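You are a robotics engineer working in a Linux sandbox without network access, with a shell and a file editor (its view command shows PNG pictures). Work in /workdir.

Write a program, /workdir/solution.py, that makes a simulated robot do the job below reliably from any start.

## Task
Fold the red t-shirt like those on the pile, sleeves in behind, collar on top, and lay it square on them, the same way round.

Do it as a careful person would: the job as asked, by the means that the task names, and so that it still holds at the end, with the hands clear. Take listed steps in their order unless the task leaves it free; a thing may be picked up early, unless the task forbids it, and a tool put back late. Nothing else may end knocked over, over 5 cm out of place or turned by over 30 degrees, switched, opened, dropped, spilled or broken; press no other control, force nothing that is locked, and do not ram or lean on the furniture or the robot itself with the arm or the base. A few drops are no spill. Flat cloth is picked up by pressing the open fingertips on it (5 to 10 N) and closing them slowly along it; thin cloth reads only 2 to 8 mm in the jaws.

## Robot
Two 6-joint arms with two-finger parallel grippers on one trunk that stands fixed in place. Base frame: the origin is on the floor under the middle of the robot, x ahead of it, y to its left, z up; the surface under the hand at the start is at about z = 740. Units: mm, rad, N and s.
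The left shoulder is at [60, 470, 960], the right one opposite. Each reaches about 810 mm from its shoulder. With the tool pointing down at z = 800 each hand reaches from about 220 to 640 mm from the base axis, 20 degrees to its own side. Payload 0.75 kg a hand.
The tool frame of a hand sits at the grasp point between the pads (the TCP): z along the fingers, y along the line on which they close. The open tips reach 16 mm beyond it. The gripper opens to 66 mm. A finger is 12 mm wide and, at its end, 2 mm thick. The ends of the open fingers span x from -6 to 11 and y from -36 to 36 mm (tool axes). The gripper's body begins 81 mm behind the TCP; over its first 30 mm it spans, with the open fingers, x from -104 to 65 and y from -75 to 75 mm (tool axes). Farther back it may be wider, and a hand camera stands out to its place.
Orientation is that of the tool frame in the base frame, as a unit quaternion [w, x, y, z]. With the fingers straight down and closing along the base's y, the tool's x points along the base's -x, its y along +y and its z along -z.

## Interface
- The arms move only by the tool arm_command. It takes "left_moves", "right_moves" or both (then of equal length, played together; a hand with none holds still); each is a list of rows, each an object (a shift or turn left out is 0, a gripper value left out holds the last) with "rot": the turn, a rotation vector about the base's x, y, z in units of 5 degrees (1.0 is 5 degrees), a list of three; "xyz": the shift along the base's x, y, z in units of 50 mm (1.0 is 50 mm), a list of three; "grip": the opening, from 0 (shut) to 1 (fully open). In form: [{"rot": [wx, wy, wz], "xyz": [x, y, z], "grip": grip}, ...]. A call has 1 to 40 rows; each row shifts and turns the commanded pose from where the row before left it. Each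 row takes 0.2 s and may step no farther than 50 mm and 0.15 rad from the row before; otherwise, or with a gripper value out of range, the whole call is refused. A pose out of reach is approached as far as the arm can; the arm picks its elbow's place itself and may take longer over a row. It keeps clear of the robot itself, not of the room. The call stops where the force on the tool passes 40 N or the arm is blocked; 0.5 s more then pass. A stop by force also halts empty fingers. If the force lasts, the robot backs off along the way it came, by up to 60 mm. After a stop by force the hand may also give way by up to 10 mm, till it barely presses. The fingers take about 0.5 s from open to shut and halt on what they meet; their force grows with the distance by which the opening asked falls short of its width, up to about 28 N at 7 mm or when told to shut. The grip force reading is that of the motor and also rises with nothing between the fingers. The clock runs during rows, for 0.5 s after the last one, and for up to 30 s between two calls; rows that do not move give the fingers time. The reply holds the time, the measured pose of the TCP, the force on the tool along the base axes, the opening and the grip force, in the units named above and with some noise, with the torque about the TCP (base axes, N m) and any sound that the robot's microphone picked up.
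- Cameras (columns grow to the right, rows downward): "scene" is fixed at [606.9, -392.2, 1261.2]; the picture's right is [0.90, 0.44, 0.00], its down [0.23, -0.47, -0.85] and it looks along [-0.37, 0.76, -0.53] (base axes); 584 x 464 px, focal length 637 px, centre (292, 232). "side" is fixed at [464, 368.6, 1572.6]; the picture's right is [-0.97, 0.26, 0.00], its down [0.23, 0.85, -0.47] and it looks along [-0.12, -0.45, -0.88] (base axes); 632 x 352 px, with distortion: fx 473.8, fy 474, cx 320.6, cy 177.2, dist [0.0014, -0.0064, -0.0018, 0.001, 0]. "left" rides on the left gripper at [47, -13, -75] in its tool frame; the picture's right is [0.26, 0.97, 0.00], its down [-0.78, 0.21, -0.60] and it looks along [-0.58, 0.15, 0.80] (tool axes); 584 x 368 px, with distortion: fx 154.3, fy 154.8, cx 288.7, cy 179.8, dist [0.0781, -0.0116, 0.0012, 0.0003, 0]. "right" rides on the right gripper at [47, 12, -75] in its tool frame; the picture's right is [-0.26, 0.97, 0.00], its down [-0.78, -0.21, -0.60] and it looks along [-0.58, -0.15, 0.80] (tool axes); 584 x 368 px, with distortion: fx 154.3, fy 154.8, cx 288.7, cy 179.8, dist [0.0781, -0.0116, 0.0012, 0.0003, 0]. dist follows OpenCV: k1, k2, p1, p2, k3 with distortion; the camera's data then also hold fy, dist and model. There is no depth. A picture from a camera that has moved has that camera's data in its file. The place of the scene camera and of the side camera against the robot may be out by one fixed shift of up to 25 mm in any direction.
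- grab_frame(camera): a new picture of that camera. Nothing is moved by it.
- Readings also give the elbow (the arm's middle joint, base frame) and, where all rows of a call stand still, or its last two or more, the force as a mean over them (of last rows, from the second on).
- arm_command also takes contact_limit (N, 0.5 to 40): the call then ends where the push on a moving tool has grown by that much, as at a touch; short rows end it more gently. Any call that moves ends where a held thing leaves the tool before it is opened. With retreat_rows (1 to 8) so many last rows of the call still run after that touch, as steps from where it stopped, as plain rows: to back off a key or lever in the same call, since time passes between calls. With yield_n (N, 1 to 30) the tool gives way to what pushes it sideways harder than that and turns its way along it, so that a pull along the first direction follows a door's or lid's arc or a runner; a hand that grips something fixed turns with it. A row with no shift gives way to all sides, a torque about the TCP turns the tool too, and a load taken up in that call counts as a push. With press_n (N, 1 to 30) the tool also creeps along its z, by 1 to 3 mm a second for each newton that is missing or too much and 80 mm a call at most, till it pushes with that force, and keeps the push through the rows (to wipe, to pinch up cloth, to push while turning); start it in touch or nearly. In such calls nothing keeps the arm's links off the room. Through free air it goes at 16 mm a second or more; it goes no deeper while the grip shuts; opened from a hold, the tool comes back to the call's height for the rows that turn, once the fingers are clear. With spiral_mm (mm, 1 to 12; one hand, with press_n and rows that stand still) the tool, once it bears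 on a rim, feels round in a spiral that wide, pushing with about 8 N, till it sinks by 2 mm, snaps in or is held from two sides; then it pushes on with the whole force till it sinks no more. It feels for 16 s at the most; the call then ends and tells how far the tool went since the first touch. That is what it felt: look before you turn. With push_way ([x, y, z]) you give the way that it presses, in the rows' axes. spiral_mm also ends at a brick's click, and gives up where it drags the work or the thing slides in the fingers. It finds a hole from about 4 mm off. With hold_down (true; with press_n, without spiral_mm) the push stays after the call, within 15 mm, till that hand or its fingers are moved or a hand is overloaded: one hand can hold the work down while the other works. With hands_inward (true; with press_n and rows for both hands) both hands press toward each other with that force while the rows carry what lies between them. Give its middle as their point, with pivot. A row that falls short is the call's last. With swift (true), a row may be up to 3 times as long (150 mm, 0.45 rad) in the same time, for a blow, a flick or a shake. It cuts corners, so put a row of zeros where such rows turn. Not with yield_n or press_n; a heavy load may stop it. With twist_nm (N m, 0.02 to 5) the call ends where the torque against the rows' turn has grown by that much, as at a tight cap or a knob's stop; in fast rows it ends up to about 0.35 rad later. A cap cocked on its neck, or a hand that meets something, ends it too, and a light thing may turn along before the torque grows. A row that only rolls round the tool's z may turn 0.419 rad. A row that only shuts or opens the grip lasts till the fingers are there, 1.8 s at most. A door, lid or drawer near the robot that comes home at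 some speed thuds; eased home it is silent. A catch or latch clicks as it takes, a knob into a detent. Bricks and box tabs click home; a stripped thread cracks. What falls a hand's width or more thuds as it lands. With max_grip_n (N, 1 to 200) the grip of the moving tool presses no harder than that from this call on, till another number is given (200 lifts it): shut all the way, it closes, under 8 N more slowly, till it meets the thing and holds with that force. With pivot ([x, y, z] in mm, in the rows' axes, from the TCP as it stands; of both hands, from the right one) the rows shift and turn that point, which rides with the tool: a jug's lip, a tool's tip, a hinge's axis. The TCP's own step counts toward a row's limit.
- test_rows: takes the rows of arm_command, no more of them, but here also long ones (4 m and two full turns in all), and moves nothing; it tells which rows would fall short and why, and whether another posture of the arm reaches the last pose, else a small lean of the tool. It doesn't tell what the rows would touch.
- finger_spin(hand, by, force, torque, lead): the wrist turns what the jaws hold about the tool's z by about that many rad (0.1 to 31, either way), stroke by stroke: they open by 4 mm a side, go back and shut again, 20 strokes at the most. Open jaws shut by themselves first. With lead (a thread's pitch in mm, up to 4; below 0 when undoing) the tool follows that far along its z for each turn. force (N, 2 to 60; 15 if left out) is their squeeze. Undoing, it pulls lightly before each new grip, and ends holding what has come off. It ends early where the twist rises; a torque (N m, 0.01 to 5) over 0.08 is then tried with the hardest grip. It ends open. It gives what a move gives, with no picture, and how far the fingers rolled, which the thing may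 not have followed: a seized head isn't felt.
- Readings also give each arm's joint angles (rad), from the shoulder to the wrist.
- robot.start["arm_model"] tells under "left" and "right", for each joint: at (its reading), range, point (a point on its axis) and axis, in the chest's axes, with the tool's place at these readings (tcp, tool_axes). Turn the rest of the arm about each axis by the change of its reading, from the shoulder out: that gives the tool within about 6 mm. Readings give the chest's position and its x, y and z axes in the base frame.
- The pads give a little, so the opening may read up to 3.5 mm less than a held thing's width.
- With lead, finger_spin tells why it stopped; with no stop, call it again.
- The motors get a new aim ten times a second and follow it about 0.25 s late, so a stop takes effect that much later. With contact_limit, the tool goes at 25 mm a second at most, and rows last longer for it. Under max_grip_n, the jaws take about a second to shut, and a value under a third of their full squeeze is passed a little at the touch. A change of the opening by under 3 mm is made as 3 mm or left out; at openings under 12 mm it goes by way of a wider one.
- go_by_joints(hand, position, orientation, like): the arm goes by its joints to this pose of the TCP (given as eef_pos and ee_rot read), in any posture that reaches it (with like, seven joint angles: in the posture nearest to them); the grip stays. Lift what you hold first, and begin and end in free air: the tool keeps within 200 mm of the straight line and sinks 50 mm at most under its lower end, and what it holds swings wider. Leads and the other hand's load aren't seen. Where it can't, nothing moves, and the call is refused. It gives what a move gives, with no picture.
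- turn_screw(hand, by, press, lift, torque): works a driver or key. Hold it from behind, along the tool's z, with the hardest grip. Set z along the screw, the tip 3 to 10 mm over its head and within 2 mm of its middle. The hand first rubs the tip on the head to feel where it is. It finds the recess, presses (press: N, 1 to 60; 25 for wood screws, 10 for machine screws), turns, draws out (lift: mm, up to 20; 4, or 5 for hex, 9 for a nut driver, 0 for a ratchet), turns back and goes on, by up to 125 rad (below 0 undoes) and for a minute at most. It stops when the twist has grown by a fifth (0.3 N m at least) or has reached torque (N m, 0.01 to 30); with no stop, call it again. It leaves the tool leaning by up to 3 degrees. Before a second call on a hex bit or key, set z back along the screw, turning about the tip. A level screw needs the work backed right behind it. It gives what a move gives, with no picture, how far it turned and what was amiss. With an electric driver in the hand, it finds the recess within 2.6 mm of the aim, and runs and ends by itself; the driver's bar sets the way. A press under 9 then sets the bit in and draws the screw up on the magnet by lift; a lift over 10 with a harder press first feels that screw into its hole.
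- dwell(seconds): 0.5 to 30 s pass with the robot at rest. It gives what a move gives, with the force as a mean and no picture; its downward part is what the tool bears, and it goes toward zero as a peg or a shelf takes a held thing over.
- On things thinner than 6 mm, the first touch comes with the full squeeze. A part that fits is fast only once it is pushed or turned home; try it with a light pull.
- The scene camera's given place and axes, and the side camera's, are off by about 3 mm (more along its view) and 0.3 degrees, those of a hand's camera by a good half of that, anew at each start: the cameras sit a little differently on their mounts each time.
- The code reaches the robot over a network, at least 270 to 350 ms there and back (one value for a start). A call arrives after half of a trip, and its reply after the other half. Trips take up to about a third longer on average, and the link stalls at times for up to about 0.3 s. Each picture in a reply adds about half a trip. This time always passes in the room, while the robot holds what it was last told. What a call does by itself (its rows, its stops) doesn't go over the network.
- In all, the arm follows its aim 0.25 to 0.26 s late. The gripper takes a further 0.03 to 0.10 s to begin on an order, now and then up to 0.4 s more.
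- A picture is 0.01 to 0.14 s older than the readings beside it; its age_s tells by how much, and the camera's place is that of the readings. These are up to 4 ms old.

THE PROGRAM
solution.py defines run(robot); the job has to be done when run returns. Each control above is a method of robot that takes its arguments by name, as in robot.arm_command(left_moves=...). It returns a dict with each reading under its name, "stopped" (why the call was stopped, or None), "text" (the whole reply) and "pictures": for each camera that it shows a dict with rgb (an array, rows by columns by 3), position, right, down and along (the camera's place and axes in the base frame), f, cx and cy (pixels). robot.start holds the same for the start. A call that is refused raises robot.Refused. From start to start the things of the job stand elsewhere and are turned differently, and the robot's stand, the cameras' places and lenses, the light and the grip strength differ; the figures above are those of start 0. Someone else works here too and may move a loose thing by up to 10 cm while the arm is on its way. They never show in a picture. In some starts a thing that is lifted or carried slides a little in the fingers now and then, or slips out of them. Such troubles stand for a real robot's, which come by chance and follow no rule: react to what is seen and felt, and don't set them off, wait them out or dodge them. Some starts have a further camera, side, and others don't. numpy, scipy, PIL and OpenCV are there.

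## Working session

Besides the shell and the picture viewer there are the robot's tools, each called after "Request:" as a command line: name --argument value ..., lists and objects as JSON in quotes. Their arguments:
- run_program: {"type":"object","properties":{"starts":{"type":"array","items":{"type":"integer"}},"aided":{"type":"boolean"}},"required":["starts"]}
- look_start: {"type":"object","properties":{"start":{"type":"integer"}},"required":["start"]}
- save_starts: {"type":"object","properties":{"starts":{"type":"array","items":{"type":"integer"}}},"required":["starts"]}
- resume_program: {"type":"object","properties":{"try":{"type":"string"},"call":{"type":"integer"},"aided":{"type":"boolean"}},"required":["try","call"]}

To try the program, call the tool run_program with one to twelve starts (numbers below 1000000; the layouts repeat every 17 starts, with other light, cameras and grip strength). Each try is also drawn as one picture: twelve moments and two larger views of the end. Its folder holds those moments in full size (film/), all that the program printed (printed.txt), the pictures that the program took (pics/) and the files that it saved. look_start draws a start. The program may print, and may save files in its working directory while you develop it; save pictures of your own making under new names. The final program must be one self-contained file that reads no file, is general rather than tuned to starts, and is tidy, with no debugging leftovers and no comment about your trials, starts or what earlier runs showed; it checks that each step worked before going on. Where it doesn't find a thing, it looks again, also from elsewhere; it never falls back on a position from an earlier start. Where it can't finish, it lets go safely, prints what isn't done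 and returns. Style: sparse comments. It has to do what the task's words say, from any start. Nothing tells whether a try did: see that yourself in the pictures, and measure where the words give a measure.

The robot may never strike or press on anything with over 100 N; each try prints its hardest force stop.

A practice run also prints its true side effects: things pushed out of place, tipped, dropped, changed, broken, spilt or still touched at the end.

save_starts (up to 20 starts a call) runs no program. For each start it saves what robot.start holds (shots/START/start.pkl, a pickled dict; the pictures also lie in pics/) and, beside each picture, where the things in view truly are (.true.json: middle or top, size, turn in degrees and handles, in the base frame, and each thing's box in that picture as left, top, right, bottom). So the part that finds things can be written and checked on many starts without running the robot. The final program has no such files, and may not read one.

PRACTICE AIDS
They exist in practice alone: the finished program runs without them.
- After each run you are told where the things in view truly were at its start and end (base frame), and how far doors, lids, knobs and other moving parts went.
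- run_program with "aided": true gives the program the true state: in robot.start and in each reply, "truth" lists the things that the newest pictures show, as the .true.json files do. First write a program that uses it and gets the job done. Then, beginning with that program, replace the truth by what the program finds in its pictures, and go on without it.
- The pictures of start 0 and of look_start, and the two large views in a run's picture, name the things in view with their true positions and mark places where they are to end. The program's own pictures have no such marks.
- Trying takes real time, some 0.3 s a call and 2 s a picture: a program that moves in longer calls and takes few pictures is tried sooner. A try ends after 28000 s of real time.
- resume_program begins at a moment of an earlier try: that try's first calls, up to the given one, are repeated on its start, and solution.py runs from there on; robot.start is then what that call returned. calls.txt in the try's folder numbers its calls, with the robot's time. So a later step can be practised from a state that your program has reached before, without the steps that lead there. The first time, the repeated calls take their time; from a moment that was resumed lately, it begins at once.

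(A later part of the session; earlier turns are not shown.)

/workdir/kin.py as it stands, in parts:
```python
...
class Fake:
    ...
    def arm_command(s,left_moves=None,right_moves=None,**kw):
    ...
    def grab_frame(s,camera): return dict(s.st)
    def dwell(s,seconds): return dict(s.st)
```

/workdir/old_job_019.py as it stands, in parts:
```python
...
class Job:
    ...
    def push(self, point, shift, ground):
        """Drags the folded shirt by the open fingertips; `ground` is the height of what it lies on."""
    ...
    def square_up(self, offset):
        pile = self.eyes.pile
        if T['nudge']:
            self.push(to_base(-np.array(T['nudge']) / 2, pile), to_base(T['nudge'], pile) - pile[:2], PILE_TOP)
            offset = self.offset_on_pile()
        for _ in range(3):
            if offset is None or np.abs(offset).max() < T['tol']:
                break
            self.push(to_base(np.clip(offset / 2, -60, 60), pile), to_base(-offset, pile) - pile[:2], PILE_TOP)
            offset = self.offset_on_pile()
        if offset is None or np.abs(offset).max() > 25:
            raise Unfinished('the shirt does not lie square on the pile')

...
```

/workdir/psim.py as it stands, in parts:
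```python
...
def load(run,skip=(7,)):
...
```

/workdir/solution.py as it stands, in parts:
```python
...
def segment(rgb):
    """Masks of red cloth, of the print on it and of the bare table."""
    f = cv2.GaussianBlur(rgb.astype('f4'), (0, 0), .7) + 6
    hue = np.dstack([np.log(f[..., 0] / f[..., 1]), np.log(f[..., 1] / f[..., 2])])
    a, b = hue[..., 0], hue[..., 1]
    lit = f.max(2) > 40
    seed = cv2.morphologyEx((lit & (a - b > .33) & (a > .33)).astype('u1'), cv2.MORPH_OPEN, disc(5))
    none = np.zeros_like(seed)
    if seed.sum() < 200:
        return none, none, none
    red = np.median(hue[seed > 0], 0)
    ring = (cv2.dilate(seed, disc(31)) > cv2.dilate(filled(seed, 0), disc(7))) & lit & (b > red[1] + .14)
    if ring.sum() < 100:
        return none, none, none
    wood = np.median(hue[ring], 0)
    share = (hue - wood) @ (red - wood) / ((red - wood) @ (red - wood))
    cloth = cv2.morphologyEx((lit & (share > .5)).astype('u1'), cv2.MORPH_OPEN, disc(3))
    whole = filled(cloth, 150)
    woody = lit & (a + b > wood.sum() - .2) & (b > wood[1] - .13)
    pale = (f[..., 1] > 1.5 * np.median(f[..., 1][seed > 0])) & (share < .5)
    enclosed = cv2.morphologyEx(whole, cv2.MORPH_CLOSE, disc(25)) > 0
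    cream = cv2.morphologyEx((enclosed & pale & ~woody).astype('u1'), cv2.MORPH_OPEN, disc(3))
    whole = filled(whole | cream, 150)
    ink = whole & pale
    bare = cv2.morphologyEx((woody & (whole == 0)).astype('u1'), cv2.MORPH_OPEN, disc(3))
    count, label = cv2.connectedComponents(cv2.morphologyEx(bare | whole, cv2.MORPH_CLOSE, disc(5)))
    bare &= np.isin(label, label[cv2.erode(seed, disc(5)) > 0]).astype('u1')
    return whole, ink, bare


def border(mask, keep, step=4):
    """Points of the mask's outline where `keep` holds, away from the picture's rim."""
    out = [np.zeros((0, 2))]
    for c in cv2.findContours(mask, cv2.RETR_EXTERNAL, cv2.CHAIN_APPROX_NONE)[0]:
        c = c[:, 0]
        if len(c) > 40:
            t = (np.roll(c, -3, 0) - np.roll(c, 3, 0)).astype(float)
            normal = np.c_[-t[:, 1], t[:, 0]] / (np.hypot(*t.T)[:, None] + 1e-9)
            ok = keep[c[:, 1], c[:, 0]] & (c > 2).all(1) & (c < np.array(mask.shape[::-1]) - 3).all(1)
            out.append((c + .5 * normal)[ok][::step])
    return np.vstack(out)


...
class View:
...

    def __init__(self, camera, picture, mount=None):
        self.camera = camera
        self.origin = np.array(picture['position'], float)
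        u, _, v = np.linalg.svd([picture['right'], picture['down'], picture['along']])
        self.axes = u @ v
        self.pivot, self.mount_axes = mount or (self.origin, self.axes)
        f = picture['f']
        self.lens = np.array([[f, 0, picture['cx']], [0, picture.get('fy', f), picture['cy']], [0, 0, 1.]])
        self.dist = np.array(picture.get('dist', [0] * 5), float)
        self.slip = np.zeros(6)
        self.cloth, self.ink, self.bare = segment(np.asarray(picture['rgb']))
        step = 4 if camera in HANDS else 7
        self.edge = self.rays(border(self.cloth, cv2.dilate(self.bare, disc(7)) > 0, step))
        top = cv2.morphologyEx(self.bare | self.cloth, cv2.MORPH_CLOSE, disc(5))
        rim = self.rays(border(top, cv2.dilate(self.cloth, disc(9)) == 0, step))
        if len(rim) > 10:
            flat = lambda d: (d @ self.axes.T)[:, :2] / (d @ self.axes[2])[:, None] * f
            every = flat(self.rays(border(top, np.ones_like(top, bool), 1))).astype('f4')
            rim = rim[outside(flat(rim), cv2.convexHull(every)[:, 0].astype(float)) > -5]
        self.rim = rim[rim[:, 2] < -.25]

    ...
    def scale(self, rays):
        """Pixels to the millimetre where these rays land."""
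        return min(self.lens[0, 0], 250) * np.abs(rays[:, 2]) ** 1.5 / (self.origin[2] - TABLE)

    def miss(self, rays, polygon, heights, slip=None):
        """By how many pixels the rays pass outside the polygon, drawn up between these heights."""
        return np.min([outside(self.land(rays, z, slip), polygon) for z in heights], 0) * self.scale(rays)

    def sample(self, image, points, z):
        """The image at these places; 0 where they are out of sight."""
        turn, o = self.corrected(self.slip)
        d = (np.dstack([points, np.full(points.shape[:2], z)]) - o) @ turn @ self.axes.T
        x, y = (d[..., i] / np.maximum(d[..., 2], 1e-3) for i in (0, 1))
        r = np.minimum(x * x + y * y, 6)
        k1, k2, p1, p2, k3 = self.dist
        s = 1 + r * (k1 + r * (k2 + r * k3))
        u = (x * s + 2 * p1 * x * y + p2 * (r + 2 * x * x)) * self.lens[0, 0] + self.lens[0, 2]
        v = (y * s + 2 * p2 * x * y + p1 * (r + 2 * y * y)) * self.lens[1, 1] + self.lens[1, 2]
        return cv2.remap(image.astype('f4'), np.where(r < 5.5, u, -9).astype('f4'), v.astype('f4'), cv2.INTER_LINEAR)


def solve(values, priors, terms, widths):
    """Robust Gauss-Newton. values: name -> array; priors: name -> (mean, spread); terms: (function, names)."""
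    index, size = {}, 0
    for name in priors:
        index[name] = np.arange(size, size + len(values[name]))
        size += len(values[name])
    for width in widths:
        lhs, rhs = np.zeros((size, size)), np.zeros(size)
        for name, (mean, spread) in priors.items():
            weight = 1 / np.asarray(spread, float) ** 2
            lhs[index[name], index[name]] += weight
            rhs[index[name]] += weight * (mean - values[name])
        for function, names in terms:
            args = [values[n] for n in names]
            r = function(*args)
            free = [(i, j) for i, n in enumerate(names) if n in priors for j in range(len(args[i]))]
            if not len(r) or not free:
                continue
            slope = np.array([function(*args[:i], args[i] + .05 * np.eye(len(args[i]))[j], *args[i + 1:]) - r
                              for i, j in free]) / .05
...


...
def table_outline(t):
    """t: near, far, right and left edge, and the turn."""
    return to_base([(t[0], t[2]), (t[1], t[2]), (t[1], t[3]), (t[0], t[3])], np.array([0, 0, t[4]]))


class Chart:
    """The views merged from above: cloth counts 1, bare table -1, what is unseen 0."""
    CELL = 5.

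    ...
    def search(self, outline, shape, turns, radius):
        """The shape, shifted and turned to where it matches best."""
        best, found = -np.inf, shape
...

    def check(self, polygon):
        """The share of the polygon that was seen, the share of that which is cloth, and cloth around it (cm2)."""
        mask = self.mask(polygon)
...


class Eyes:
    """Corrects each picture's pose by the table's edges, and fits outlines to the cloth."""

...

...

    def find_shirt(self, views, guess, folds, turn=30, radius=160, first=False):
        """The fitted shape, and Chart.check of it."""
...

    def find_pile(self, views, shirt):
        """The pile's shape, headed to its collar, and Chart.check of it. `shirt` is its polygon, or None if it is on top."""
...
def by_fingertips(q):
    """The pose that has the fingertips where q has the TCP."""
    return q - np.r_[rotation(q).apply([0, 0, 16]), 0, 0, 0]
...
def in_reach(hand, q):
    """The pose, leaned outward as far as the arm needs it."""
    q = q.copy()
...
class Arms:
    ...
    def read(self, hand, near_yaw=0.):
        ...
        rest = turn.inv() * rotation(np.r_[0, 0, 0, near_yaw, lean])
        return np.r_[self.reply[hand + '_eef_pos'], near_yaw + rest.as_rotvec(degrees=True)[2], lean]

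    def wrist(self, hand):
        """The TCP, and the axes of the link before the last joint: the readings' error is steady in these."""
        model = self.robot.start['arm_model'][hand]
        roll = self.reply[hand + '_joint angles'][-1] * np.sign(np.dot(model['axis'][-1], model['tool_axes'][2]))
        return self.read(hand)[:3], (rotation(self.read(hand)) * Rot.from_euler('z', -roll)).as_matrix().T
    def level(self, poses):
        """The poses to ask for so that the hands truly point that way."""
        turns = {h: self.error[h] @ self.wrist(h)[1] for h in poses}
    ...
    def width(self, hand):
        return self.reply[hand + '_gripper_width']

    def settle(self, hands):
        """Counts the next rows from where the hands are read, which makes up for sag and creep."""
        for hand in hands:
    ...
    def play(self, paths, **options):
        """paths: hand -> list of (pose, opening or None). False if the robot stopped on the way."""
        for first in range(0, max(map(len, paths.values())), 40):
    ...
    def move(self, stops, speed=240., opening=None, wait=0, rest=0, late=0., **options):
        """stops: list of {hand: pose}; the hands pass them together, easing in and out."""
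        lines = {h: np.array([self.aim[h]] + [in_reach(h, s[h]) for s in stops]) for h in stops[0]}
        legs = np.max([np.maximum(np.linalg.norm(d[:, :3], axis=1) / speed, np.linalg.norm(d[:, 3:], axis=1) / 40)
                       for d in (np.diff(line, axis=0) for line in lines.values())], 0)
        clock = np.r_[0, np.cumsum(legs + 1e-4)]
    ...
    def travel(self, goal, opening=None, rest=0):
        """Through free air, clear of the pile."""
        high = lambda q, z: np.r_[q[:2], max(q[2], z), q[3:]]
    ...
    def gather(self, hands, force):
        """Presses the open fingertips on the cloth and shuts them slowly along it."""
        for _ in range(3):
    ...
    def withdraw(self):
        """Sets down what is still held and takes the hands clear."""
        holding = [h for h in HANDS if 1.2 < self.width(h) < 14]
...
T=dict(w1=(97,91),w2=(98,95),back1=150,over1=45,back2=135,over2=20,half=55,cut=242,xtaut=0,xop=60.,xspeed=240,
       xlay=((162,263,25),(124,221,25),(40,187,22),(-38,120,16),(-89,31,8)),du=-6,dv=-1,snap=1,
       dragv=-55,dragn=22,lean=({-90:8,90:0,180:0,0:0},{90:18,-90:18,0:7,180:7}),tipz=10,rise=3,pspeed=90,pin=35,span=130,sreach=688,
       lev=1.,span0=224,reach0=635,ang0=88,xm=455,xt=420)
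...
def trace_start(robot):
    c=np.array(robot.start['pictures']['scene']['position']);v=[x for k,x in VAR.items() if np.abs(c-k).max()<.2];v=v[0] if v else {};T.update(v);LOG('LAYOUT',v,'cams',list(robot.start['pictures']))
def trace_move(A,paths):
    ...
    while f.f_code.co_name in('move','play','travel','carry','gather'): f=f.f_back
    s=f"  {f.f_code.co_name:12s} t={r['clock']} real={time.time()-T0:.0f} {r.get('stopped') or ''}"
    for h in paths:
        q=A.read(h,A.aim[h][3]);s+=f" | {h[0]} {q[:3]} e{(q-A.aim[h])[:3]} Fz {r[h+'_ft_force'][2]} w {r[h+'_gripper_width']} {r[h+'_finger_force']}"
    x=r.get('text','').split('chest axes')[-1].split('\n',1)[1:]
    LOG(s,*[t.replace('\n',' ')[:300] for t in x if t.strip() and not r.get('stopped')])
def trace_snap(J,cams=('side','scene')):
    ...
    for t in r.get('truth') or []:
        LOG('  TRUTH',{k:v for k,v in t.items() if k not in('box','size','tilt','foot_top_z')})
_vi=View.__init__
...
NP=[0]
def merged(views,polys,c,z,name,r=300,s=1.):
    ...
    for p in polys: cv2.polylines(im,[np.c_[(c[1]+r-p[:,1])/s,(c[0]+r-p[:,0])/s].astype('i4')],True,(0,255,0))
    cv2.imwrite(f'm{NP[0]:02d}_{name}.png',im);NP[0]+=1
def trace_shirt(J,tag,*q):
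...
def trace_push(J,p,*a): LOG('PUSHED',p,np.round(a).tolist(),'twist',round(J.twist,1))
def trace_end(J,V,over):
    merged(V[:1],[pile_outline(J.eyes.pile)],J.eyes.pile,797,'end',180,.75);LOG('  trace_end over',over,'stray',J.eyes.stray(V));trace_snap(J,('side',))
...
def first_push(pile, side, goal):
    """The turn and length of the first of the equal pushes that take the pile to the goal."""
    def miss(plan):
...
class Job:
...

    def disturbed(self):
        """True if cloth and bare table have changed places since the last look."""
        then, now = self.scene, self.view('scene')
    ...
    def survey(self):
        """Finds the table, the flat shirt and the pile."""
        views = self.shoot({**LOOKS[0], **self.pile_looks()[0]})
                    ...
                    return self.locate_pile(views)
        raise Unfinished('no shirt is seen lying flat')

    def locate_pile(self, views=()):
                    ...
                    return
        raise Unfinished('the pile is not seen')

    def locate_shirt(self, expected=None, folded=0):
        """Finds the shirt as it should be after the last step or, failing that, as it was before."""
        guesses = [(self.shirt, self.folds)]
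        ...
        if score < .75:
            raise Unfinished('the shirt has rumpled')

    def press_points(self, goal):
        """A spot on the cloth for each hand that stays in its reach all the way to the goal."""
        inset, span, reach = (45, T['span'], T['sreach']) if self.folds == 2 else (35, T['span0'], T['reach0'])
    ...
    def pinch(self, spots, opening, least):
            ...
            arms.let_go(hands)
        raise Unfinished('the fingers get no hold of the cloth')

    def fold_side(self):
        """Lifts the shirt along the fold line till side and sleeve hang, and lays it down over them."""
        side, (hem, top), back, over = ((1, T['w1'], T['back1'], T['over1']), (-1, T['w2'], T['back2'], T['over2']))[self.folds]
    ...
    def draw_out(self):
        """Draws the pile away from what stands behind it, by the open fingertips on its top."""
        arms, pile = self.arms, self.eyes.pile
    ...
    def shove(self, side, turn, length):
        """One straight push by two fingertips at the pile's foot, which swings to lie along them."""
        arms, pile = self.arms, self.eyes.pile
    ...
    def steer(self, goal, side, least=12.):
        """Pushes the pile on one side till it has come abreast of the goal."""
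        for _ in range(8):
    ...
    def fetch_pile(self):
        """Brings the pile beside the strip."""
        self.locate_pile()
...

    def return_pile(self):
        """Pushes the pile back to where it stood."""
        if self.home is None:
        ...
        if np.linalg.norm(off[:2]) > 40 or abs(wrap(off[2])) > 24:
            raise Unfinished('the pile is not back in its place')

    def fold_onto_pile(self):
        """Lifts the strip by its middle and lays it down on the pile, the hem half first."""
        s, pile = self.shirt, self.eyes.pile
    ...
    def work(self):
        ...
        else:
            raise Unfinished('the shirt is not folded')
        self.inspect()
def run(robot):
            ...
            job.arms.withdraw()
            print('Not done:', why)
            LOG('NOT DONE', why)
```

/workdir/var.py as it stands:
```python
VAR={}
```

```bash
cd /workdir && cp solution.py sol_028.py && cat > final.py <<'E'
"""Folds a flat t-shirt and stacks it on the pile.

The shirt is slid to where both hands reach it, and each side is folded under. The pile, which only one hand
reaches, is brought alongside; the strip is halved onto it, and the pile is pushed back to its place.
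Lengths are in mm, angles in degrees.
"""
import cv2
import numpy as np
from scipy.optimize import least_squares
from scipy.spatial.transform import Rotation as Rot

TABLE = 740.
HANDS = ('left', 'right')
UP = np.array([0., 0., 1.])


class Unfinished(Exception):
    pass


# Plane geometry

def way(deg):
    return np.array([np.cos(np.radians(deg)), np.sin(np.radians(deg))])


def heading(d):
    return np.degrees(np.arctan2(d[1], d[0]))


def wrap(deg):
    return (deg + 180) % 360 - 180


def to_base(points, place):
    """place is x, y, heading; points are (along, to the left)."""
    return np.asarray(points, float) @ np.array([way(place[2]), way(place[2] + 90)]) + place[:2]


def to_own(points, place):
    return (np.asarray(points, float) - place[:2]) @ np.array([way(place[2]), way(place[2] + 90)]).T


def outside(points, polygon):
    """Signed distance from a polygon, positive outside."""
    e = np.roll(polygon, -1, 0) - polygon
    x, y = points[:, :1] - polygon[:, 0], points[:, 1:] - polygon[:, 1]
    t = np.clip((x * e[:, 0] + y * e[:, 1]) / ((e * e).sum(1) + 1e-9), 0, 1)
    dist = np.sqrt(((x - t * e[:, 0]) ** 2 + (y - t * e[:, 1]) ** 2).min(1))
    crossed = ((y < 0) != (y < e[:, 1])) & ((x * e[:, 1] - y * e[:, 0]) * e[:, 1] < 0)
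    return np.where(crossed.sum(1) % 2, -dist, dist)


# Outlines

# Half of the flat shirt: along from the hem, and across from the centre line.
HALF = np.array([(0, 179), (290, 179), (275, 218), (376, 280), (449, 153), (480, 70), (492, 58), (480, 32),
                 (476, 0)], float)
MIDDLE = 240.
FOLDED = (230., 205.)
PILE_TOP = TABLE + 42
PILE_SIDES = (TABLE + 10, PILE_TOP - 10)
FLAT = (TABLE + 3,)


def shoulder_seam(across):
    return np.interp(across, HALF[5:2:-1, 1], HALF[5:2:-1, 0])


def shirt_outline(shape, folds):
    """shape: place of the middle, where the hem lies, and three half widths of each folded side."""
    sides = []
    for widths, folded in ((shape[4:7], folds > 0), (shape[7:10], folds > 1)):
        side = HALF
        if folded:
            side = np.vstack([np.c_[np.linspace(shape[3], shoulder_seam(widths[2]), 3), widths], HALF[5:]])
        sides.append(side - (MIDDLE, 0))
    return to_base(np.vstack([sides[1] * (1, -1), sides[0][-2::-1]]), shape)


def pile_outline(shape, margin=0):
    """shape: place, length, width."""
    a, b = shape[3:5] / 2 + margin
    half = np.array([(-a, b - 12), (0, b), (a - 25, b), (a, b - 15)])
    return to_base(np.vstack([half * (1, -1), half[::-1]]), shape)


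def table_outline(t):
    """t: near, far, right and left edge, and the turn."""
    return to_base([(t[0], t[2]), (t[1], t[2]), (t[1], t[3]), (t[0], t[3])], np.array([0, 0, t[4]]))


# Seeing

def disc(n):
    return cv2.getStructuringElement(cv2.MORPH_ELLIPSE, (n, n))


def filled(mask, least):
    out = np.zeros_like(mask)
    for c in cv2.findContours(mask, cv2.RETR_EXTERNAL, cv2.CHAIN_APPROX_NONE)[0]:
        if cv2.contourArea(c) >= least:
            cv2.drawContours(out, [c], 0, 1, -1)
    return out


def segment(rgb):
    """Masks of red cloth, of the print on it and of the bare table."""
    f = cv2.GaussianBlur(rgb.astype('f4'), (0, 0), .7) + 6
    hue = np.dstack([np.log(f[..., 0] / f[..., 1]), np.log(f[..., 1] / f[..., 2])])
    a, b = hue[..., 0], hue[..., 1]
    lit = f.max(2) > 40
    seed = cv2.morphologyEx((lit & (a - b > .33) & (a > .33)).astype('u1'), cv2.MORPH_OPEN, disc(5))
    none = np.zeros_like(seed)
    if seed.sum() < 200:
        return none, none, none
    red = np.median(hue[seed > 0], 0)
    ring = (cv2.dilate(seed, disc(31)) > cv2.dilate(filled(seed, 0), disc(7))) & lit & (b > red[1] + .14)
    if ring.sum() < 100:
        return none, none, none
    wood = np.median(hue[ring], 0)
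    share = (hue - wood) @ (red - wood) / ((red - wood) @ (red - wood))
    cloth = cv2.morphologyEx((lit & (share > .5)).astype('u1'), cv2.MORPH_OPEN, disc(3))
    whole = filled(cloth, 150)
    woody = lit & (a + b > wood.sum() - .2) & (b > wood[1] - .13)
    pale = (f[..., 1] > 1.5 * np.median(f[..., 1][seed > 0])) & (share < .5)
    enclosed = cv2.morphologyEx(whole, cv2.MORPH_CLOSE, disc(25)) > 0
    cream = cv2.morphologyEx((enclosed & pale & ~woody).astype('u1'), cv2.MORPH_OPEN, disc(3))
    whole = filled(whole | cream, 150)
    bare = cv2.morphologyEx((woody & (whole == 0)).astype('u1'), cv2.MORPH_OPEN, disc(3))
    label = cv2.connectedComponents(cv2.morphologyEx(bare | whole, cv2.MORPH_CLOSE, disc(5)))[1]
    bare &= np.isin(label, label[cv2.erode(seed, disc(5)) > 0]).astype('u1')
    return whole, whole & pale, bare


def border(mask, keep, step):
    """Points of the mask's outline where `keep` holds, away from the picture's rim."""
    out = [np.zeros((0, 2))]
    for c in cv2.findContours(mask, cv2.RETR_EXTERNAL, cv2.CHAIN_APPROX_NONE)[0]:
        c = c[:, 0]
        if len(c) > 40:
            t = (np.roll(c, -3, 0) - np.roll(c, 3, 0)).astype(float)
            normal = np.c_[-t[:, 1], t[:, 0]] / (np.hypot(*t.T)[:, None] + 1e-9)
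            ok = keep[c[:, 1], c[:, 0]] & (c > 2).all(1) & (c < np.array(mask.shape[::-1]) - 3).all(1)
            out.append((c + .5 * normal)[ok][::step])
    return np.vstack(out)


class View:
    """One picture as rays. `slip` corrects its pose: a turn about the mount's pivot and axes, and a shift."""

    def __init__(self, camera, picture, mount=None):
        self.camera = camera
        self.origin = np.array(picture['position'], float)
        u, _, v = np.linalg.svd([picture['right'], picture['down'], picture['along']])
        self.axes = u @ v
        self.pivot, self.mount_axes = mount or (self.origin, self.axes)
        f = picture['f']
        self.lens = np.array([[f, 0, picture['cx']], [0, picture.get('fy', f), picture['cy']], [0, 0, 1.]])
        self.dist = np.array(picture.get('dist', [0] * 5), float)
        self.slip = np.zeros(6)
        self.cloth, self.ink, self.bare = segment(np.asarray(picture['rgb']))
        step = 4 if camera in HANDS else 7
        self.edge = self.rays(border(self.cloth, cv2.dilate(self.bare, disc(7)) > 0, step))
        top = cv2.morphologyEx(self.bare | self.cloth, cv2.MORPH_CLOSE, disc(5))
        rim = self.rays(border(top, cv2.dilate(self.cloth, disc(9)) == 0, step))
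        if len(rim) > 10:
            every = self.rays(border(top, np.ones_like(top, bool), 1))
            hull = cv2.convexHull(self.undistorted(every).astype('f4'))[:, 0].astype(float)
            rim = rim[outside(self.undistorted(rim), hull) > -5]
        self.rim = rim[rim[:, 2] < -.25]

    def rays(self, pixels):
        if not len(pixels):
            return np.zeros((0, 3))
        n = cv2.undistortPointsIter(pixels.reshape(-1, 1, 2).astype(float), self.lens, self.dist,
                                    None, None, (cv2.TERM_CRITERIA_COUNT, 25, 0))[:, 0]
        d = np.c_[n, np.ones(len(n))] @ self.axes
        return d / np.linalg.norm(d, axis=1)[:, None]

    def undistorted(self, rays):
        d = rays @ self.axes.T
        return self.lens[0, 0] * d[:, :2] / d[:, 2:]

    def corrected(self, slip):
        turn = Rot.from_rotvec(np.radians(slip[:3]) @ self.mount_axes).as_matrix()
        return turn, self.pivot + turn @ (self.origin - self.pivot) + slip[3:]

    def land(self, rays, z, slip=None):
        turn, o = self.corrected(self.slip if slip is None else slip)
        d = rays @ turn.T
        return o[:2] + d[:, :2] * ((z - o[2]) / np.minimum(d[:, 2], -.02))[:, None]

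    def scale(self, rays):
        """Pixels to the millimetre where these rays land."""
        return min(self.lens[0, 0], 250) * np.abs(rays[:, 2]) ** 1.5 / (self.origin[2] - TABLE)

    def miss(self, rays, polygon, heights, slip=None):
        """By how many pixels the rays pass outside the polygon, drawn up between these heights."""
        return np.min([outside(self.land(rays, z, slip), polygon) for z in heights], 0) * self.scale(rays)

    def sample(self, image, points, z):
        """The image at these places; 0 where they are out of sight."""
        turn, o = self.corrected(self.slip)
        d = (np.dstack([points, np.full(points.shape[:2], z)]) - o) @ turn @ self.axes.T
        x, y = (d[..., i] / np.maximum(d[..., 2], 1e-3) for i in (0, 1))
        r = np.minimum(x * x + y * y, 6)
        k1, k2, p1, p2, k3 = self.dist
        s = 1 + r * (k1 + r * (k2 + r * k3))
        u = (x * s + 2 * p1 * x * y + p2 * (r + 2 * x * x)) * self.lens[0, 0] + self.lens[0, 2]
        v = (y * s + 2 * p2 * x * y + p1 * (r + 2 * y * y)) * self.lens[1, 1] + self.lens[1, 2]
        return cv2.remap(image.astype('f4'), np.where(r < 5.5, u, -9).astype('f4'), v.astype('f4'), cv2.INTER_LINEAR)


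class Chart:
    """The views merged from above: cloth counts 1, bare table -1, what is unseen 0."""
    CELL = 5.

    def __init__(self, views, table, z):
        self.corner = table_outline(table).min(0) - 40
        x, y = (np.arange(a, b + 40, self.CELL) for a, b in zip(self.corner, table_outline(table).max(0)))
        self.points = np.dstack(np.meshgrid(x, y, indexing='ij'))
        cloth = sum(v.sample(v.cloth, self.points, z) for v in views)
        bare = sum(v.sample(v.bare, self.points, z) for v in views)
        self.value = ((cloth - bare) / np.maximum(cloth + bare, 1)).astype('f4')
        self.ink = sum(v.sample(v.ink, self.points, z) for v in views) / np.maximum(cloth, 1)

    def fill(self, polygon, size, corner):
        mask = np.zeros(size, 'u1')
        cv2.fillPoly(mask, [np.round((polygon - corner)[:, ::-1] / self.CELL * 8).astype('i4')], 1, shift=3)
        return mask

    def mask(self, polygon):
        return self.fill(polygon, self.value.shape, self.corner)

    def clear(self, polygon):
        self.value[cv2.dilate(self.mask(polygon), disc(7)) > 0] = 0

    def search(self, outline, shape, turns, radius):
        """The shape, shifted and turned to where it matches best."""
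        best, found = -np.inf, shape
        far = np.linalg.norm(self.points - shape[:2], axis=2) > radius
        for turn in turns:
            polygon = outline(np.r_[0, 0, shape[2] + turn, shape[3:]])
            n = int(np.abs(polygon).max() / self.CELL) + 7
            inside = self.fill(polygon, (2 * n + 1, 2 * n + 1), -n * self.CELL)
            score = cv2.filter2D(self.value, -1, 2. * inside - cv2.dilate(inside, disc(11)),
                                 borderType=cv2.BORDER_CONSTANT)
            score[far] = -np.inf
            k = np.unravel_index(score.argmax(), score.shape)
            if score[k] > best:
                best, found = score[k], np.r_[self.points[k], shape[2] + turn, shape[3:]]
        return found

    def check(self, polygon):
        """The share of the polygon that was seen, the share of that which is cloth, and cloth around it (cm2)."""
        mask = self.mask(polygon)
        inside = self.value[mask > 0]
        seen = np.abs(inside) > .3
        around = cv2.dilate(mask, disc(31)) > cv2.dilate(mask, disc(7))
        return (seen.sum() / max(len(seen), 1), (inside > .3).sum() / max(seen.sum(), 1),
                (self.value[around] > .6).sum() * self.CELL ** 2 / 100)


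def solve(values, priors, terms, widths):
    """Robust Gauss-Newton. values: name -> array; priors: name -> (mean, spread); terms: (function, names)."""
    index, size = {}, 0
    for name in priors:
        index[name] = np.arange(size, size + len(values[name]))
        size += len(values[name])
    for width in widths:
        lhs, rhs = np.zeros((size, size)), np.zeros(size)
        for name, (mean, spread) in priors.items():
            weight = 1 / np.asarray(spread, float) ** 2
            lhs[index[name], index[name]] += weight
            rhs[index[name]] += weight * (mean - values[name])
        for function, names in terms:
            args = [values[n] for n in names]
            r = function(*args)
            free = [(i, j) for i, n in enumerate(names) if n in priors for j in range(len(args[i]))]
            if not len(r) or not free:
                continue
            slope = np.array([function(*args[:i], args[i] + .05 * np.eye(len(args[i]))[j], *args[i + 1:]) - r
                              for i, j in free]) / .05
            where = np.array([index[names[i]][j] for i, j in free])
            weighted = slope / (1 + (r / width) ** 2) ** 2 / max(width, 2) ** 2
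            lhs[np.ix_(where, where)] += weighted @ slope.T
            rhs[where] -= weighted @ r
        step = np.linalg.solve(lhs, rhs)
        for name in priors:
            values[name] = values[name] + step[index[name]]


class Eyes:
    """Corrects each picture's pose by the table's edges, and fits outlines to the cloth."""

    def __init__(self):
        self.mounts = {camera: np.zeros(6) for camera in (*HANDS, 'scene')}
        self.table = None

    def adjust(self, views, widths, thing=None, other=None, calibrate=False):
        """Fits the views' slips, and returns the fitted shape of the thing: (shape, spread, outline, heights).

        Edges nearer to `other`, a (polygon, heights), are left out. `calibrate` frees the table and the mounts too.
        """
        values, priors, terms = {'table': self.table, **self.mounts}, {}, []
        if calibrate:
            priors['table'] = self.table, [200, 200, 200, 200, 5]
        if thing:
            shape, spread, outline, heights = thing
            values['thing'], priors['thing'] = shape, (shape, spread)
        top = table_outline(self.table)
        for i, view in enumerate(views):
            on_hand = view.camera in HANDS
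            if calibrate:
                priors[view.camera] = 0, np.repeat([3.5, 2.5] if on_hand else [.25, 12], 3)
            values[i] = view.slip - self.mounts[view.camera]
            priors[i] = 0, np.repeat([.7, 2] if on_hand else [.03, .3], 3)
            rim = view.rim[view.miss(view.rim, top, [TABLE - 20]) > view.miss(view.rim, top, [TABLE])]
            terms.append((lambda m, s, t, v=view, r=rim: v.miss(r, table_outline(t), [TABLE], m + s),
                          [view.camera, i, 'table']))
            if thing:
                limit = 45 * view.scale(view.edge)
                if other:
                    limit = np.minimum(limit, np.abs(view.miss(view.edge, *other)))
                edge = view.edge[np.abs(view.miss(view.edge, outline(shape), heights)) < limit]
                terms.append((lambda m, s, x, v=view, r=edge: v.miss(r, outline(x), heights, m + s),
                              [view.camera, i, 'thing']))
        solve(values, priors, terms, widths)
        self.table = values['table']
        for i, view in enumerate(views):
            self.mounts[view.camera] = values[view.camera]
            view.slip = values[view.camera] + values[i]
        return values.get('thing')

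    def calibrate(self, views):
        rim = np.vstack([v.land(v.rim, TABLE) for v in views])
        if len(rim) < 60:
            return False
        self.table = np.r_[np.percentile(rim, [6, 94], axis=0).T.ravel(), 0]
        self.adjust(views, [40, 30, 20, 15, 10], calibrate=True)
        self.adjust(views, [10, 6, 4, 3, 2], calibrate=True)
        return True

    def register(self, views):
        for view in views:
            view.slip = self.mounts[view.camera]
        self.adjust(views, [8, 4, 2])

    def find_shirt(self, views, guess, folds, turn, radius, pile=None):
        """The fitted shape, and Chart.check of it. While no pile is known, the fit also refines the calibration."""
        def outline(shape):
            return shirt_outline(shape, folds)

        heights = (TABLE + 4, TABLE + 9) if folds else FLAT
        chart = Chart(views, self.table, np.mean(heights))
        if pile is not None:
            chart.clear(pile_outline(pile, 10))
        shape = chart.search(outline, guess, np.arange(-turn, turn + 1, 5), radius)
        spread = [50, 50, 10, 3 if folds else .01] + [20] * 6
        shape = self.adjust(views, [16, 12, 8, 6, 4, 3, 3], (shape, spread, outline, heights),
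                            None if pile is None else (pile_outline(pile), PILE_SIDES), calibrate=pile is None)
        return shape, chart.check(outline(shape))

    def find_pile(self, views, guess, shirt):
        """The shape, headed to the collar, and Chart.check of it. `shirt` is a polygon, or None once it is on top."""
        heights = PILE_SIDES if shirt is not None else (PILE_SIDES[0], PILE_TOP + 15)
        chart = Chart(views, self.table, heights[1] - 5)
        if shirt is not None:
            chart.clear(shirt)
        if guess is not None:
            shape = chart.search(pile_outline, np.r_[guess[:3], FOLDED], np.arange(-36, 37, 4), 400)
        else:
            shape = chart.search(pile_outline, np.r_[0, 0, 0, FOLDED], np.arange(-90, 90, 6), np.inf)
            # The print lies on the centre line, away from the collar.
            ink = Chart(views, self.table, PILE_TOP).ink * chart.mask(pile_outline(shape))
            if ink.sum() < 10:
                return shape, (0, 0, 0)
            offset = to_own(np.average(chart.points.reshape(-1, 2), 0, ink.ravel()), shape)
            shape[2] = wrap(shape[2] + 90 * np.round(heading(-offset) / 90))
        shape = self.adjust(views, [8, 5, 4, 3, 2, 2], (shape, [50, 50, 10, 8, 8], pile_outline, heights),
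                            None if shirt is None else (shirt, FLAT))
        return shape, chart.check(pile_outline(shape))

    def stray(self, views, pile):
        """The area of cloth that sticks out from the pile or lies beside it (cm2)."""
        chart = Chart([v for v in views if v.camera in HANDS], self.table, PILE_TOP + 10)
        chart.clear(pile_outline(pile))
        return (chart.value > .6).sum() * chart.CELL ** 2 / 100


# Moving

SHOULDER = {'left': np.array([60., 470., 960.]), 'right': np.array([60., -470., 960.])}
SIDE = {'left': 1, 'right': -1}
OPEN = 66.
DOWN = [0, 0, -1]


def pose(p, z, yaw, lean=(0., 0.)):
    """Fingers down and closing across `yaw`; `lean` is the way that they point."""
    return np.r_[p[0], p[1], z, yaw, lean]


def raised(q, dz):
    return q + (0, 0, dz, 0, 0, 0)


def rotation(q):
    return (Rot.from_rotvec([q[5], -q[4], 0], degrees=True) * Rot.from_euler('z', q[3], degrees=True)
            * Rot.from_quat([0, 1, 0, 0]))


def by_fingertips(q):
    """The pose that has the fingertips where q has the TCP."""
    return q - np.r_[rotation(q).apply([0, 0, 16]), 0, 0, 0]


def in_reach(hand, q):
    """The pose, leaned outward as far as the arm needs it."""
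    q = q.copy()
    while (np.linalg.norm(q[:3] - rotation(q).apply([0, 0, 200]) - SHOULDER[hand]) > 592
           and np.hypot(*q[4:]) < (50 if q[2] < TABLE + 150 else 70)):
        q[4:] += way(heading(q[:3] - SHOULDER[hand]))
    return q


class Arms:
    def __init__(self, robot):
        self.robot = robot
        self.reply = robot.start
        self.aim = {h: self.read(h) for h in HANDS}
        self.error = {h: np.zeros(3) for h in HANDS}

    def read(self, hand, near_yaw=0.):
        turn = Rot.from_quat(np.roll(self.reply[hand + '_ee_rot'], -1))
        z = turn.apply(UP)
        lean = np.degrees(np.arctan2(np.hypot(*z[:2]), -z[2])) * way(heading(z))
        rest = turn.inv() * rotation(np.r_[0, 0, 0, near_yaw, lean])
        return np.r_[self.reply[hand + '_eef_pos'], near_yaw + rest.as_rotvec(degrees=True)[2], lean]

    def wrist(self, hand):
        """The TCP, and the axes of the link before the last joint: the readings' error is steady in these."""
        model = self.robot.start['arm_model'][hand]
        roll = self.reply[hand + '_joint angles'][-1] * np.sign(np.dot(model['axis'][-1], model['tool_axes'][2]))
        return self.read(hand)[:3], (rotation(self.read(hand)) * Rot.from_euler('z', -roll)).as_matrix().T

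    def level(self, poses):
        """The poses to ask for so that the hands truly point that way."""
        turns = {h: self.error[h] @ self.wrist(h)[1] for h in poses}
        return {h: poses[h] - (0, 0, 0, z, -y, x) for h, (x, y, z) in turns.items()}

    def width(self, hand):
        return self.reply[hand + '_gripper_width']

    def settle(self, hands):
        """Counts the next rows from where the hands are read, which makes up for sag and creep."""
        for hand in hands:
            self.aim[hand] = self.read(hand, self.aim[hand][3])

    def play(self, paths, **options):
        """paths: hand -> list of (pose, opening or None). False if the robot stopped on the way."""
        for first in range(0, max(map(len, paths.values())), 40):
            moves = {}
            for hand, path in paths.items():
                rows = moves[hand + '_moves'] = []
                for q, opening in path[first:first + 40]:
                    turn = rotation(q) * rotation(self.aim[hand]).inv()
                    rows.append({'xyz': ((q - self.aim[hand])[:3] / 50).tolist(),
                                 'rot': (turn.as_rotvec(degrees=True) / 5).tolist()})
                    if opening is not None:
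                        rows[-1]['grip'] = float(opening / OPEN)
                    self.aim[hand] = q
            try:
                self.reply = self.robot.arm_command(**moves, **options)
            except self.robot.Refused as why:
                self.reply = {**self.robot.dwell(seconds=.5), 'stopped': str(why)}
            failed = self.reply.get('stopped') or any(np.hypot(*(self.read(h) - self.aim[h])[:2]) > 50 for h in paths)
            if failed or 'press_n' in options:
                self.settle(paths)
            if failed:
                return False
        return True

    def move(self, stops, speed=240., opening=None, wait=0, rest=0, late=0., **options):
        """stops: list of {hand: pose}; the hands pass them together, easing in and out.

        `wait` and `rest` are still rows before and after; the grip acts from the share `late` of the way on.
        """
        lines = {h: np.array([self.aim[h]] + [in_reach(h, s[h]) for s in stops]) for h in stops[0]}
        legs = np.max([np.maximum(np.linalg.norm(d[:, :3], axis=1) / speed, np.linalg.norm(d[:, 3:], axis=1) / 40)
                       for d in (np.diff(line, axis=0) for line in lines.values())], 0)
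        clock = np.r_[0, np.cumsum(legs + 1e-4)]
        count = int(np.ceil(clock[-1] / .2)) + 2
        pace = np.minimum(np.minimum(np.arange(count), np.arange(count)[::-1]) + .5, 2)
        times = np.r_[np.zeros(wait), np.cumsum(pace) / pace.sum(), np.ones(rest)] * clock[-1]
        return self.play({h: [(np.array([np.interp(t, clock, c) for c in line.T]),
                               opening if t >= late * clock[-1] else None) for t in times]
                          for h, line in lines.items()}, **options)

    def rise(self, hands, dz, speed=240., **options):
        self.move([{h: raised(self.aim[h], dz) for h in hands}], speed, **options)

    def travel(self, goal, opening, rest=0):
        """Through free air, clear of the pile."""
        for _ in range(2):
            high = [{h: raised(poses[h], max(TABLE + 115 - poses[h][2], 0)) for h in goal} for poses in (self.aim, goal)]
            if self.move([*high, goal], opening=opening, rest=rest, late=.6):
                return
        raise Unfinished('an arm is blocked on its way')

    def hover(self, goal, opening):
        self.travel(goal, opening)
        self.settle(goal)

    def gather(self, hands, force):
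        """Presses the open fingertips on the cloth and shuts them slowly along it."""
        for _ in range(3):
            widest = max(self.width(h) for h in hands)
            openings = [None, None, *np.linspace(widest, 0, int(widest / 7) + 2)[1:]] if widest > 16 else []
            rows = {h: [(raised(self.aim[h], -.2 * k), w) for k, w in enumerate([*openings, 0, 0, 0], 1)] for h in hands}
            if self.play(rows, press_n=force, push_way=DOWN) and all(self.width(h) < 16 for h in hands):
                return
        self.play({h: [(self.aim[h], 0)] * 3 for h in hands})

    def carry(self, stops, speed, retreat=False):
        """Moves cloth in both hands; with `retreat` they go back if it slips out of one. True if it is still held."""
        line = [dict(self.aim), *stops]
        passed = 0
        for _ in range(3):
            if self.move(line[passed + 1:], speed, opening=0.):
                passed = len(stops)
            else:
                points = np.array([stop['left'][:3] for stop in line[passed:]])
                gaps = np.linalg.norm(points - self.aim['left'][:3], axis=1)
                passed += np.argmin(gaps[:-1] + gaps[1:] - np.linalg.norm(np.diff(points, axis=0), axis=1))
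            held = all(self.width(h) > 1.2 for h in HANDS)
            if retreat and not held:
                self.move(line[passed::-1], 150)
                break
            if passed == len(stops):
                break
        return held

    def let_go(self, hands, opening=26.):
        self.play({h: [(raised(self.aim[h], dz), opening) for dz in (.5, 1, 1)] for h in hands})
        self.rise(hands, 70)

    def withdraw(self):
        """Sets down what is still held and takes the hands clear."""
        holding = [h for h in HANDS if 1.2 < self.width(h) < 14]
        if holding:
            self.move([{h: raised(self.aim[h], TABLE + 30 - self.aim[h][2]) for h in holding}], 100, contact_limit=15)
            self.let_go(holding, 40.)
        self.move([{h: raised(q, max(TABLE + 200 - q[2], 0)) for h, q in self.aim.items()}])


# Pushing the pile

# By the way of a push in the pile's axes: how far the pushed edge is from the middle, and its slant; the share of
# a turn that the pile follows, and how far its middle swings aside for each degree to the right and to the left.
FOOT = {0: 120, 90: 112, 180: 134, -90: 107}
TAPER = {0: 0, 90: -3, 180: 0, -90: 3}
FOLLOW = {0: .5, 90: .8, 180: .5, -90: 1.}
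SWING = {0: (1., 1.), 90: (.45, 1.15), 180: (1., 1.), -90: (1.6, 1.6)}
# How far the fingers lean to get under the shirts above, before and after the new one is on.
LEAN = ({0: 0, 90: 0, 180: 0, -90: 8}, {0: 7, 90: 18, 180: 7, -90: 18})


def pushed(pile, side, turn, length):
    """The pile's place after a straight push."""
    line = np.r_[pile[:2], pile[2] + turn + side + TAPER[side]]
    return np.r_[to_base((length, SWING[side][int(turn > 0)] * turn), line), pile[2] + FOLLOW[side] * turn]


def first_push(pile, side, goal):
    """The turn and length of the first of the equal pushes that take the pile to the goal."""
    def miss(plan):
        end = pile
        for turn in plan[:-1]:
            end = pushed(end, side, turn, plan[-1])
        return np.r_[end[:2] - goal[:2], wrap(end[2] - goal[2]), .25 * plan[:-1]]

    distance = np.linalg.norm(goal[:2] - pile[:2])
    plans = []
    for count in int(distance / 115) + np.array([1, 2]):
        most = np.full(count, min(21, distance / count / 3))
        plan = least_squares(miss, np.r_[0 * most, 50], bounds=(np.r_[-most, 0], np.r_[most, 150]))
        plans.append((plan.cost + 40 * count, *plan.x[[0, -1]]))
    return min(plans)[1:]


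# The job

PRESS = TABLE + 12
LOOKS = ({'left': pose((430, 420), 1130, -90, (0, -25)), 'right': pose((400, -250), 1130, 90, (0, 25))},
         {'left': pose((330, 300), 1130, -20, (-12, -12)), 'right': pose((330, -170), 1130, 20, (-8, 10))},
         {'left': pose((480, 330), 1080, -60, (5, -10)), 'right': pose((430, -200), 1080, 60, (10, 15))})
# Where the shirt has to lie for each fold so that both hands reach it, and by how much it may be off.
STATIONS = (((445, 75, 89), (35, 25, 9)), ((400, 75, 89), (75, 55, 20)), ((446, -66, 0), (35, 18, 8)))
# Where both hands reach over the pile.
BENCH = np.array([362., 182., 2.])
# The side; the fold line's distance from the centre line at hem and shoulder; how far the hands swing in and out.
SIDE_FOLDS = ((1, 97, 84, 150, 45), (-1, 96, 103, 135, 20))
# The last fold: its distance from the hem, and the hands' way over the pile (along, aside, height, lean).
CUT = 243
LAY = ((156, -1, 263, 25), (118, -1, 221, 25), (34, -1, 187, 22), (-44, -1, 120, 16), (-95, -1, 31, 8))


class Job:
    def __init__(self, robot):
        self.robot = robot
        self.arms = Arms(robot)
        self.eyes = Eyes()
        self.scene = self.shirt = self.pile = self.home = None
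        self.folds = 0
        self.twist = 0.

    def view(self, camera):
        picture = self.robot.grab_frame(camera=camera)['pictures'][camera]
        return View(camera, picture, self.arms.wrist(camera) if camera in HANDS else None)

    def shoot(self, poses):
        self.arms.travel(poses, opening=0., rest=4)
        views = [self.view(camera) for camera in [*poses, 'scene']]
        self.scene = views[-1]
        if self.shirt is not None:
            self.eyes.register(views)
        return views

    def disturbed(self):
        """True if cloth and bare table have changed places since the last look."""
        then, now = self.scene, self.view('scene')
        cloth = cv2.erode(then.cloth, disc(9))
        bare = cv2.erode(then.bare & cv2.erode(1 - then.cloth, disc(9)), disc(5))
        return (cloth & now.bare).sum() + (bare & now.cloth).sum() > max(.04 * cloth.sum(), 500)

    def pile_looks(self):
        """Views from over the pile or, till it is found, from over the table's left end."""
        x, y = (450, 550) if self.pile is None else self.pile[:2]
        right = {'right': LOOKS[0]['right']} if y < 300 else {}
        return [{'left': pose((x + dx, y + dy), z, yaw), **right} for dx, dy, z, yaw in
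                ((-30, 15, 1165, -90), (0, -20, 1120, 0), (10, -110 if y > 300 else 40, 1080, 40))]

    def survey(self):
        """Finds the table, the flat shirt and the pile."""
        views = self.shoot({**LOOKS[0], **self.pile_looks()[0]})
        for poses in LOOKS:
            views += self.shoot(poses)[:2]
            if self.eyes.calibrate(views):
                shirt, (seen, match, _) = self.eyes.find_shirt(views, np.r_[[0.] * 4, [100.] * 6], 0, 180, np.inf)
                if seen > .8 and match > .9:
                    self.shirt = shirt
                    self.arms.error = {h: self.eyes.mounts[h][:3] for h in HANDS}
                    return self.locate_pile(views)
        raise Unfinished('no shirt is seen lying flat')

    def locate_pile(self, views=()):
        """Finds the pile, in the given views if they suffice. Returns the views that it used."""
        views = list(views)
        shirt = shirt_outline(self.shirt, self.folds) if self.folds < 3 else None
        for look in range(0 if views else 1, 4):
            if look:
                views += self.shoot(self.pile_looks()[look - 1])
            pile, (seen, match, _) = self.eyes.find_pile(views, self.pile, shirt)
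            if match > .85:
                self.pile = pile
                if seen > .93 or look == 3:
                    return views
        raise Unfinished('the pile is not seen')

    def locate_shirt(self, expected=None, folded=0):
        """Finds the shirt as it should be after the last step or, failing that, as it was before."""
        guesses = [(self.shirt, self.folds)]
        if expected is not None:
            guesses.insert(0, (expected, self.folds + folded))
        views = []
        for poses in LOOKS:
            views += self.shoot(poses)
            turn, radius = (30, 160) if poses is LOOKS[0] else (60, 400)
            found = []
            for guess, folds in guesses:
                shirt, (seen, match, spill) = self.eyes.find_shirt(views, guess, folds, turn, radius, self.pile)
                if seen > .9 and match > .93 and spill < 25:
                    self.shirt, self.folds = shirt, folds
                    return
                found.append((match * min(seen / .7, 1) - spill / 600, shirt, folds))
        score, self.shirt, self.folds = max(found, key=lambda f: f[0])
        if score < .75:
            raise Unfinished('the shirt has rumpled')

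    def press_points(self, goal):
        """A spot on the cloth for each hand that stays in its reach all the way to the goal."""
        strip = self.folds == 2
        inset, reach = (45, 688) if strip else (35, 635)
        grid = np.mgrid[-220:221:10, -160:161:10].reshape(2, -1).T.astype(float)
        depth = -outside(to_base(grid, self.shirt), shirt_outline(self.shirt, self.folds))
        grid = grid[depth > min(inset, depth.max() - 8)]
        halfway = (self.shirt[:3] + goal) / 2
        points = {}
        for hand in HANDS:
            far = np.max([np.linalg.norm(to_base(grid, p) - SHOULDER[hand][:2], axis=1)
                          for p in (self.shirt, halfway, goal)], 0)
            wish = SIDE[hand] * 224 * way(88 - halfway[2])
            if strip:
                # The trailing one of the flaps underneath has to be pinned, or it rolls out.
                wish = SIDE[hand] * np.array([130. if abs(halfway[2]) > 20 else -130., 0])
                motion = to_base(wish, goal) - to_base(wish, self.shirt)
                wish[1] = -np.clip(motion @ way(halfway[2] + 90), -35, 35)
            points[hand] = grid[np.argmin(np.linalg.norm(grid - wish, axis=1) + 3 * np.maximum(far - reach, 0))]
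        return points

    def slide(self, station):
        """Presses the fingertips on the shirt and carries it over the table."""
        arms, start, strip = self.arms, self.shirt[:3], self.folds == 2
        turn = np.clip(1.05 * wrap(station[2] - start[2]), -105, 105)
        goal = np.r_[station[:2], start[2] + turn]
        points = self.press_points(goal)
        yaws = {'left': 0, 'right': 0 if abs(start[2]) > 40 else 45} if strip else {'left': -90, 'right': 50}

        def hands(t, z):
            place = start + t * (goal - start) + np.sin(np.pi * t) * np.array([0 if strip else 12, 8, 0])
            return arms.level({h: pose(to_base(points[h], place), z, yaws[h] + (t - .5) * turn) for h in HANDS})

        arms.hover(hands(0, TABLE + 90), 33. if strip else 53.)
        if self.disturbed():
            return self.locate_shirt()
        if arms.move([hands(0, PRESS)], 200):
            press = dict(press_n=7, push_way=DOWN, wait=3) if strip else {}
            arms.move([hands(t, PRESS) for t in np.linspace(0, 1, 9)[1:]], 130, **press)
        arms.rise(HANDS, 90, 200)
        self.locate_shirt(np.r_[goal, self.shirt[3:]])

    def pinch(self, spots, opening, least):
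        """Pinches the cloth up at the first of the spots, and at the next where a hand holds less than `least`.

        False if the cloth was moved before the hands got there.
        """
        arms, hands = self.arms, HANDS
        for attempt, spot in enumerate(spots):
            arms.hover({h: raised(spot[h], 75) for h in hands}, opening)
            if not attempt and self.disturbed():
                return False
            arms.move([arms.level({h: spot[h] for h in hands})], 200)
            arms.gather(hands, 6 + attempt)
            arms.rise(hands, 52, 150, rest=1)
            hands = [h for h in hands if not (least if attempt < 2 else 1.5) < arms.width(h) < 16]
            if not hands:
                return True
            opening = min(opening + 10, OPEN)
            arms.rise(hands, -17, 100)
            arms.let_go(hands)
        raise Unfinished('the fingers get no hold of the cloth')

    def fold_side(self):
        """Lifts the shirt along the fold line till side and sleeve hang, and lays it down over them."""
        side, hem, top, back, over = SIDE_FOLDS[self.folds]
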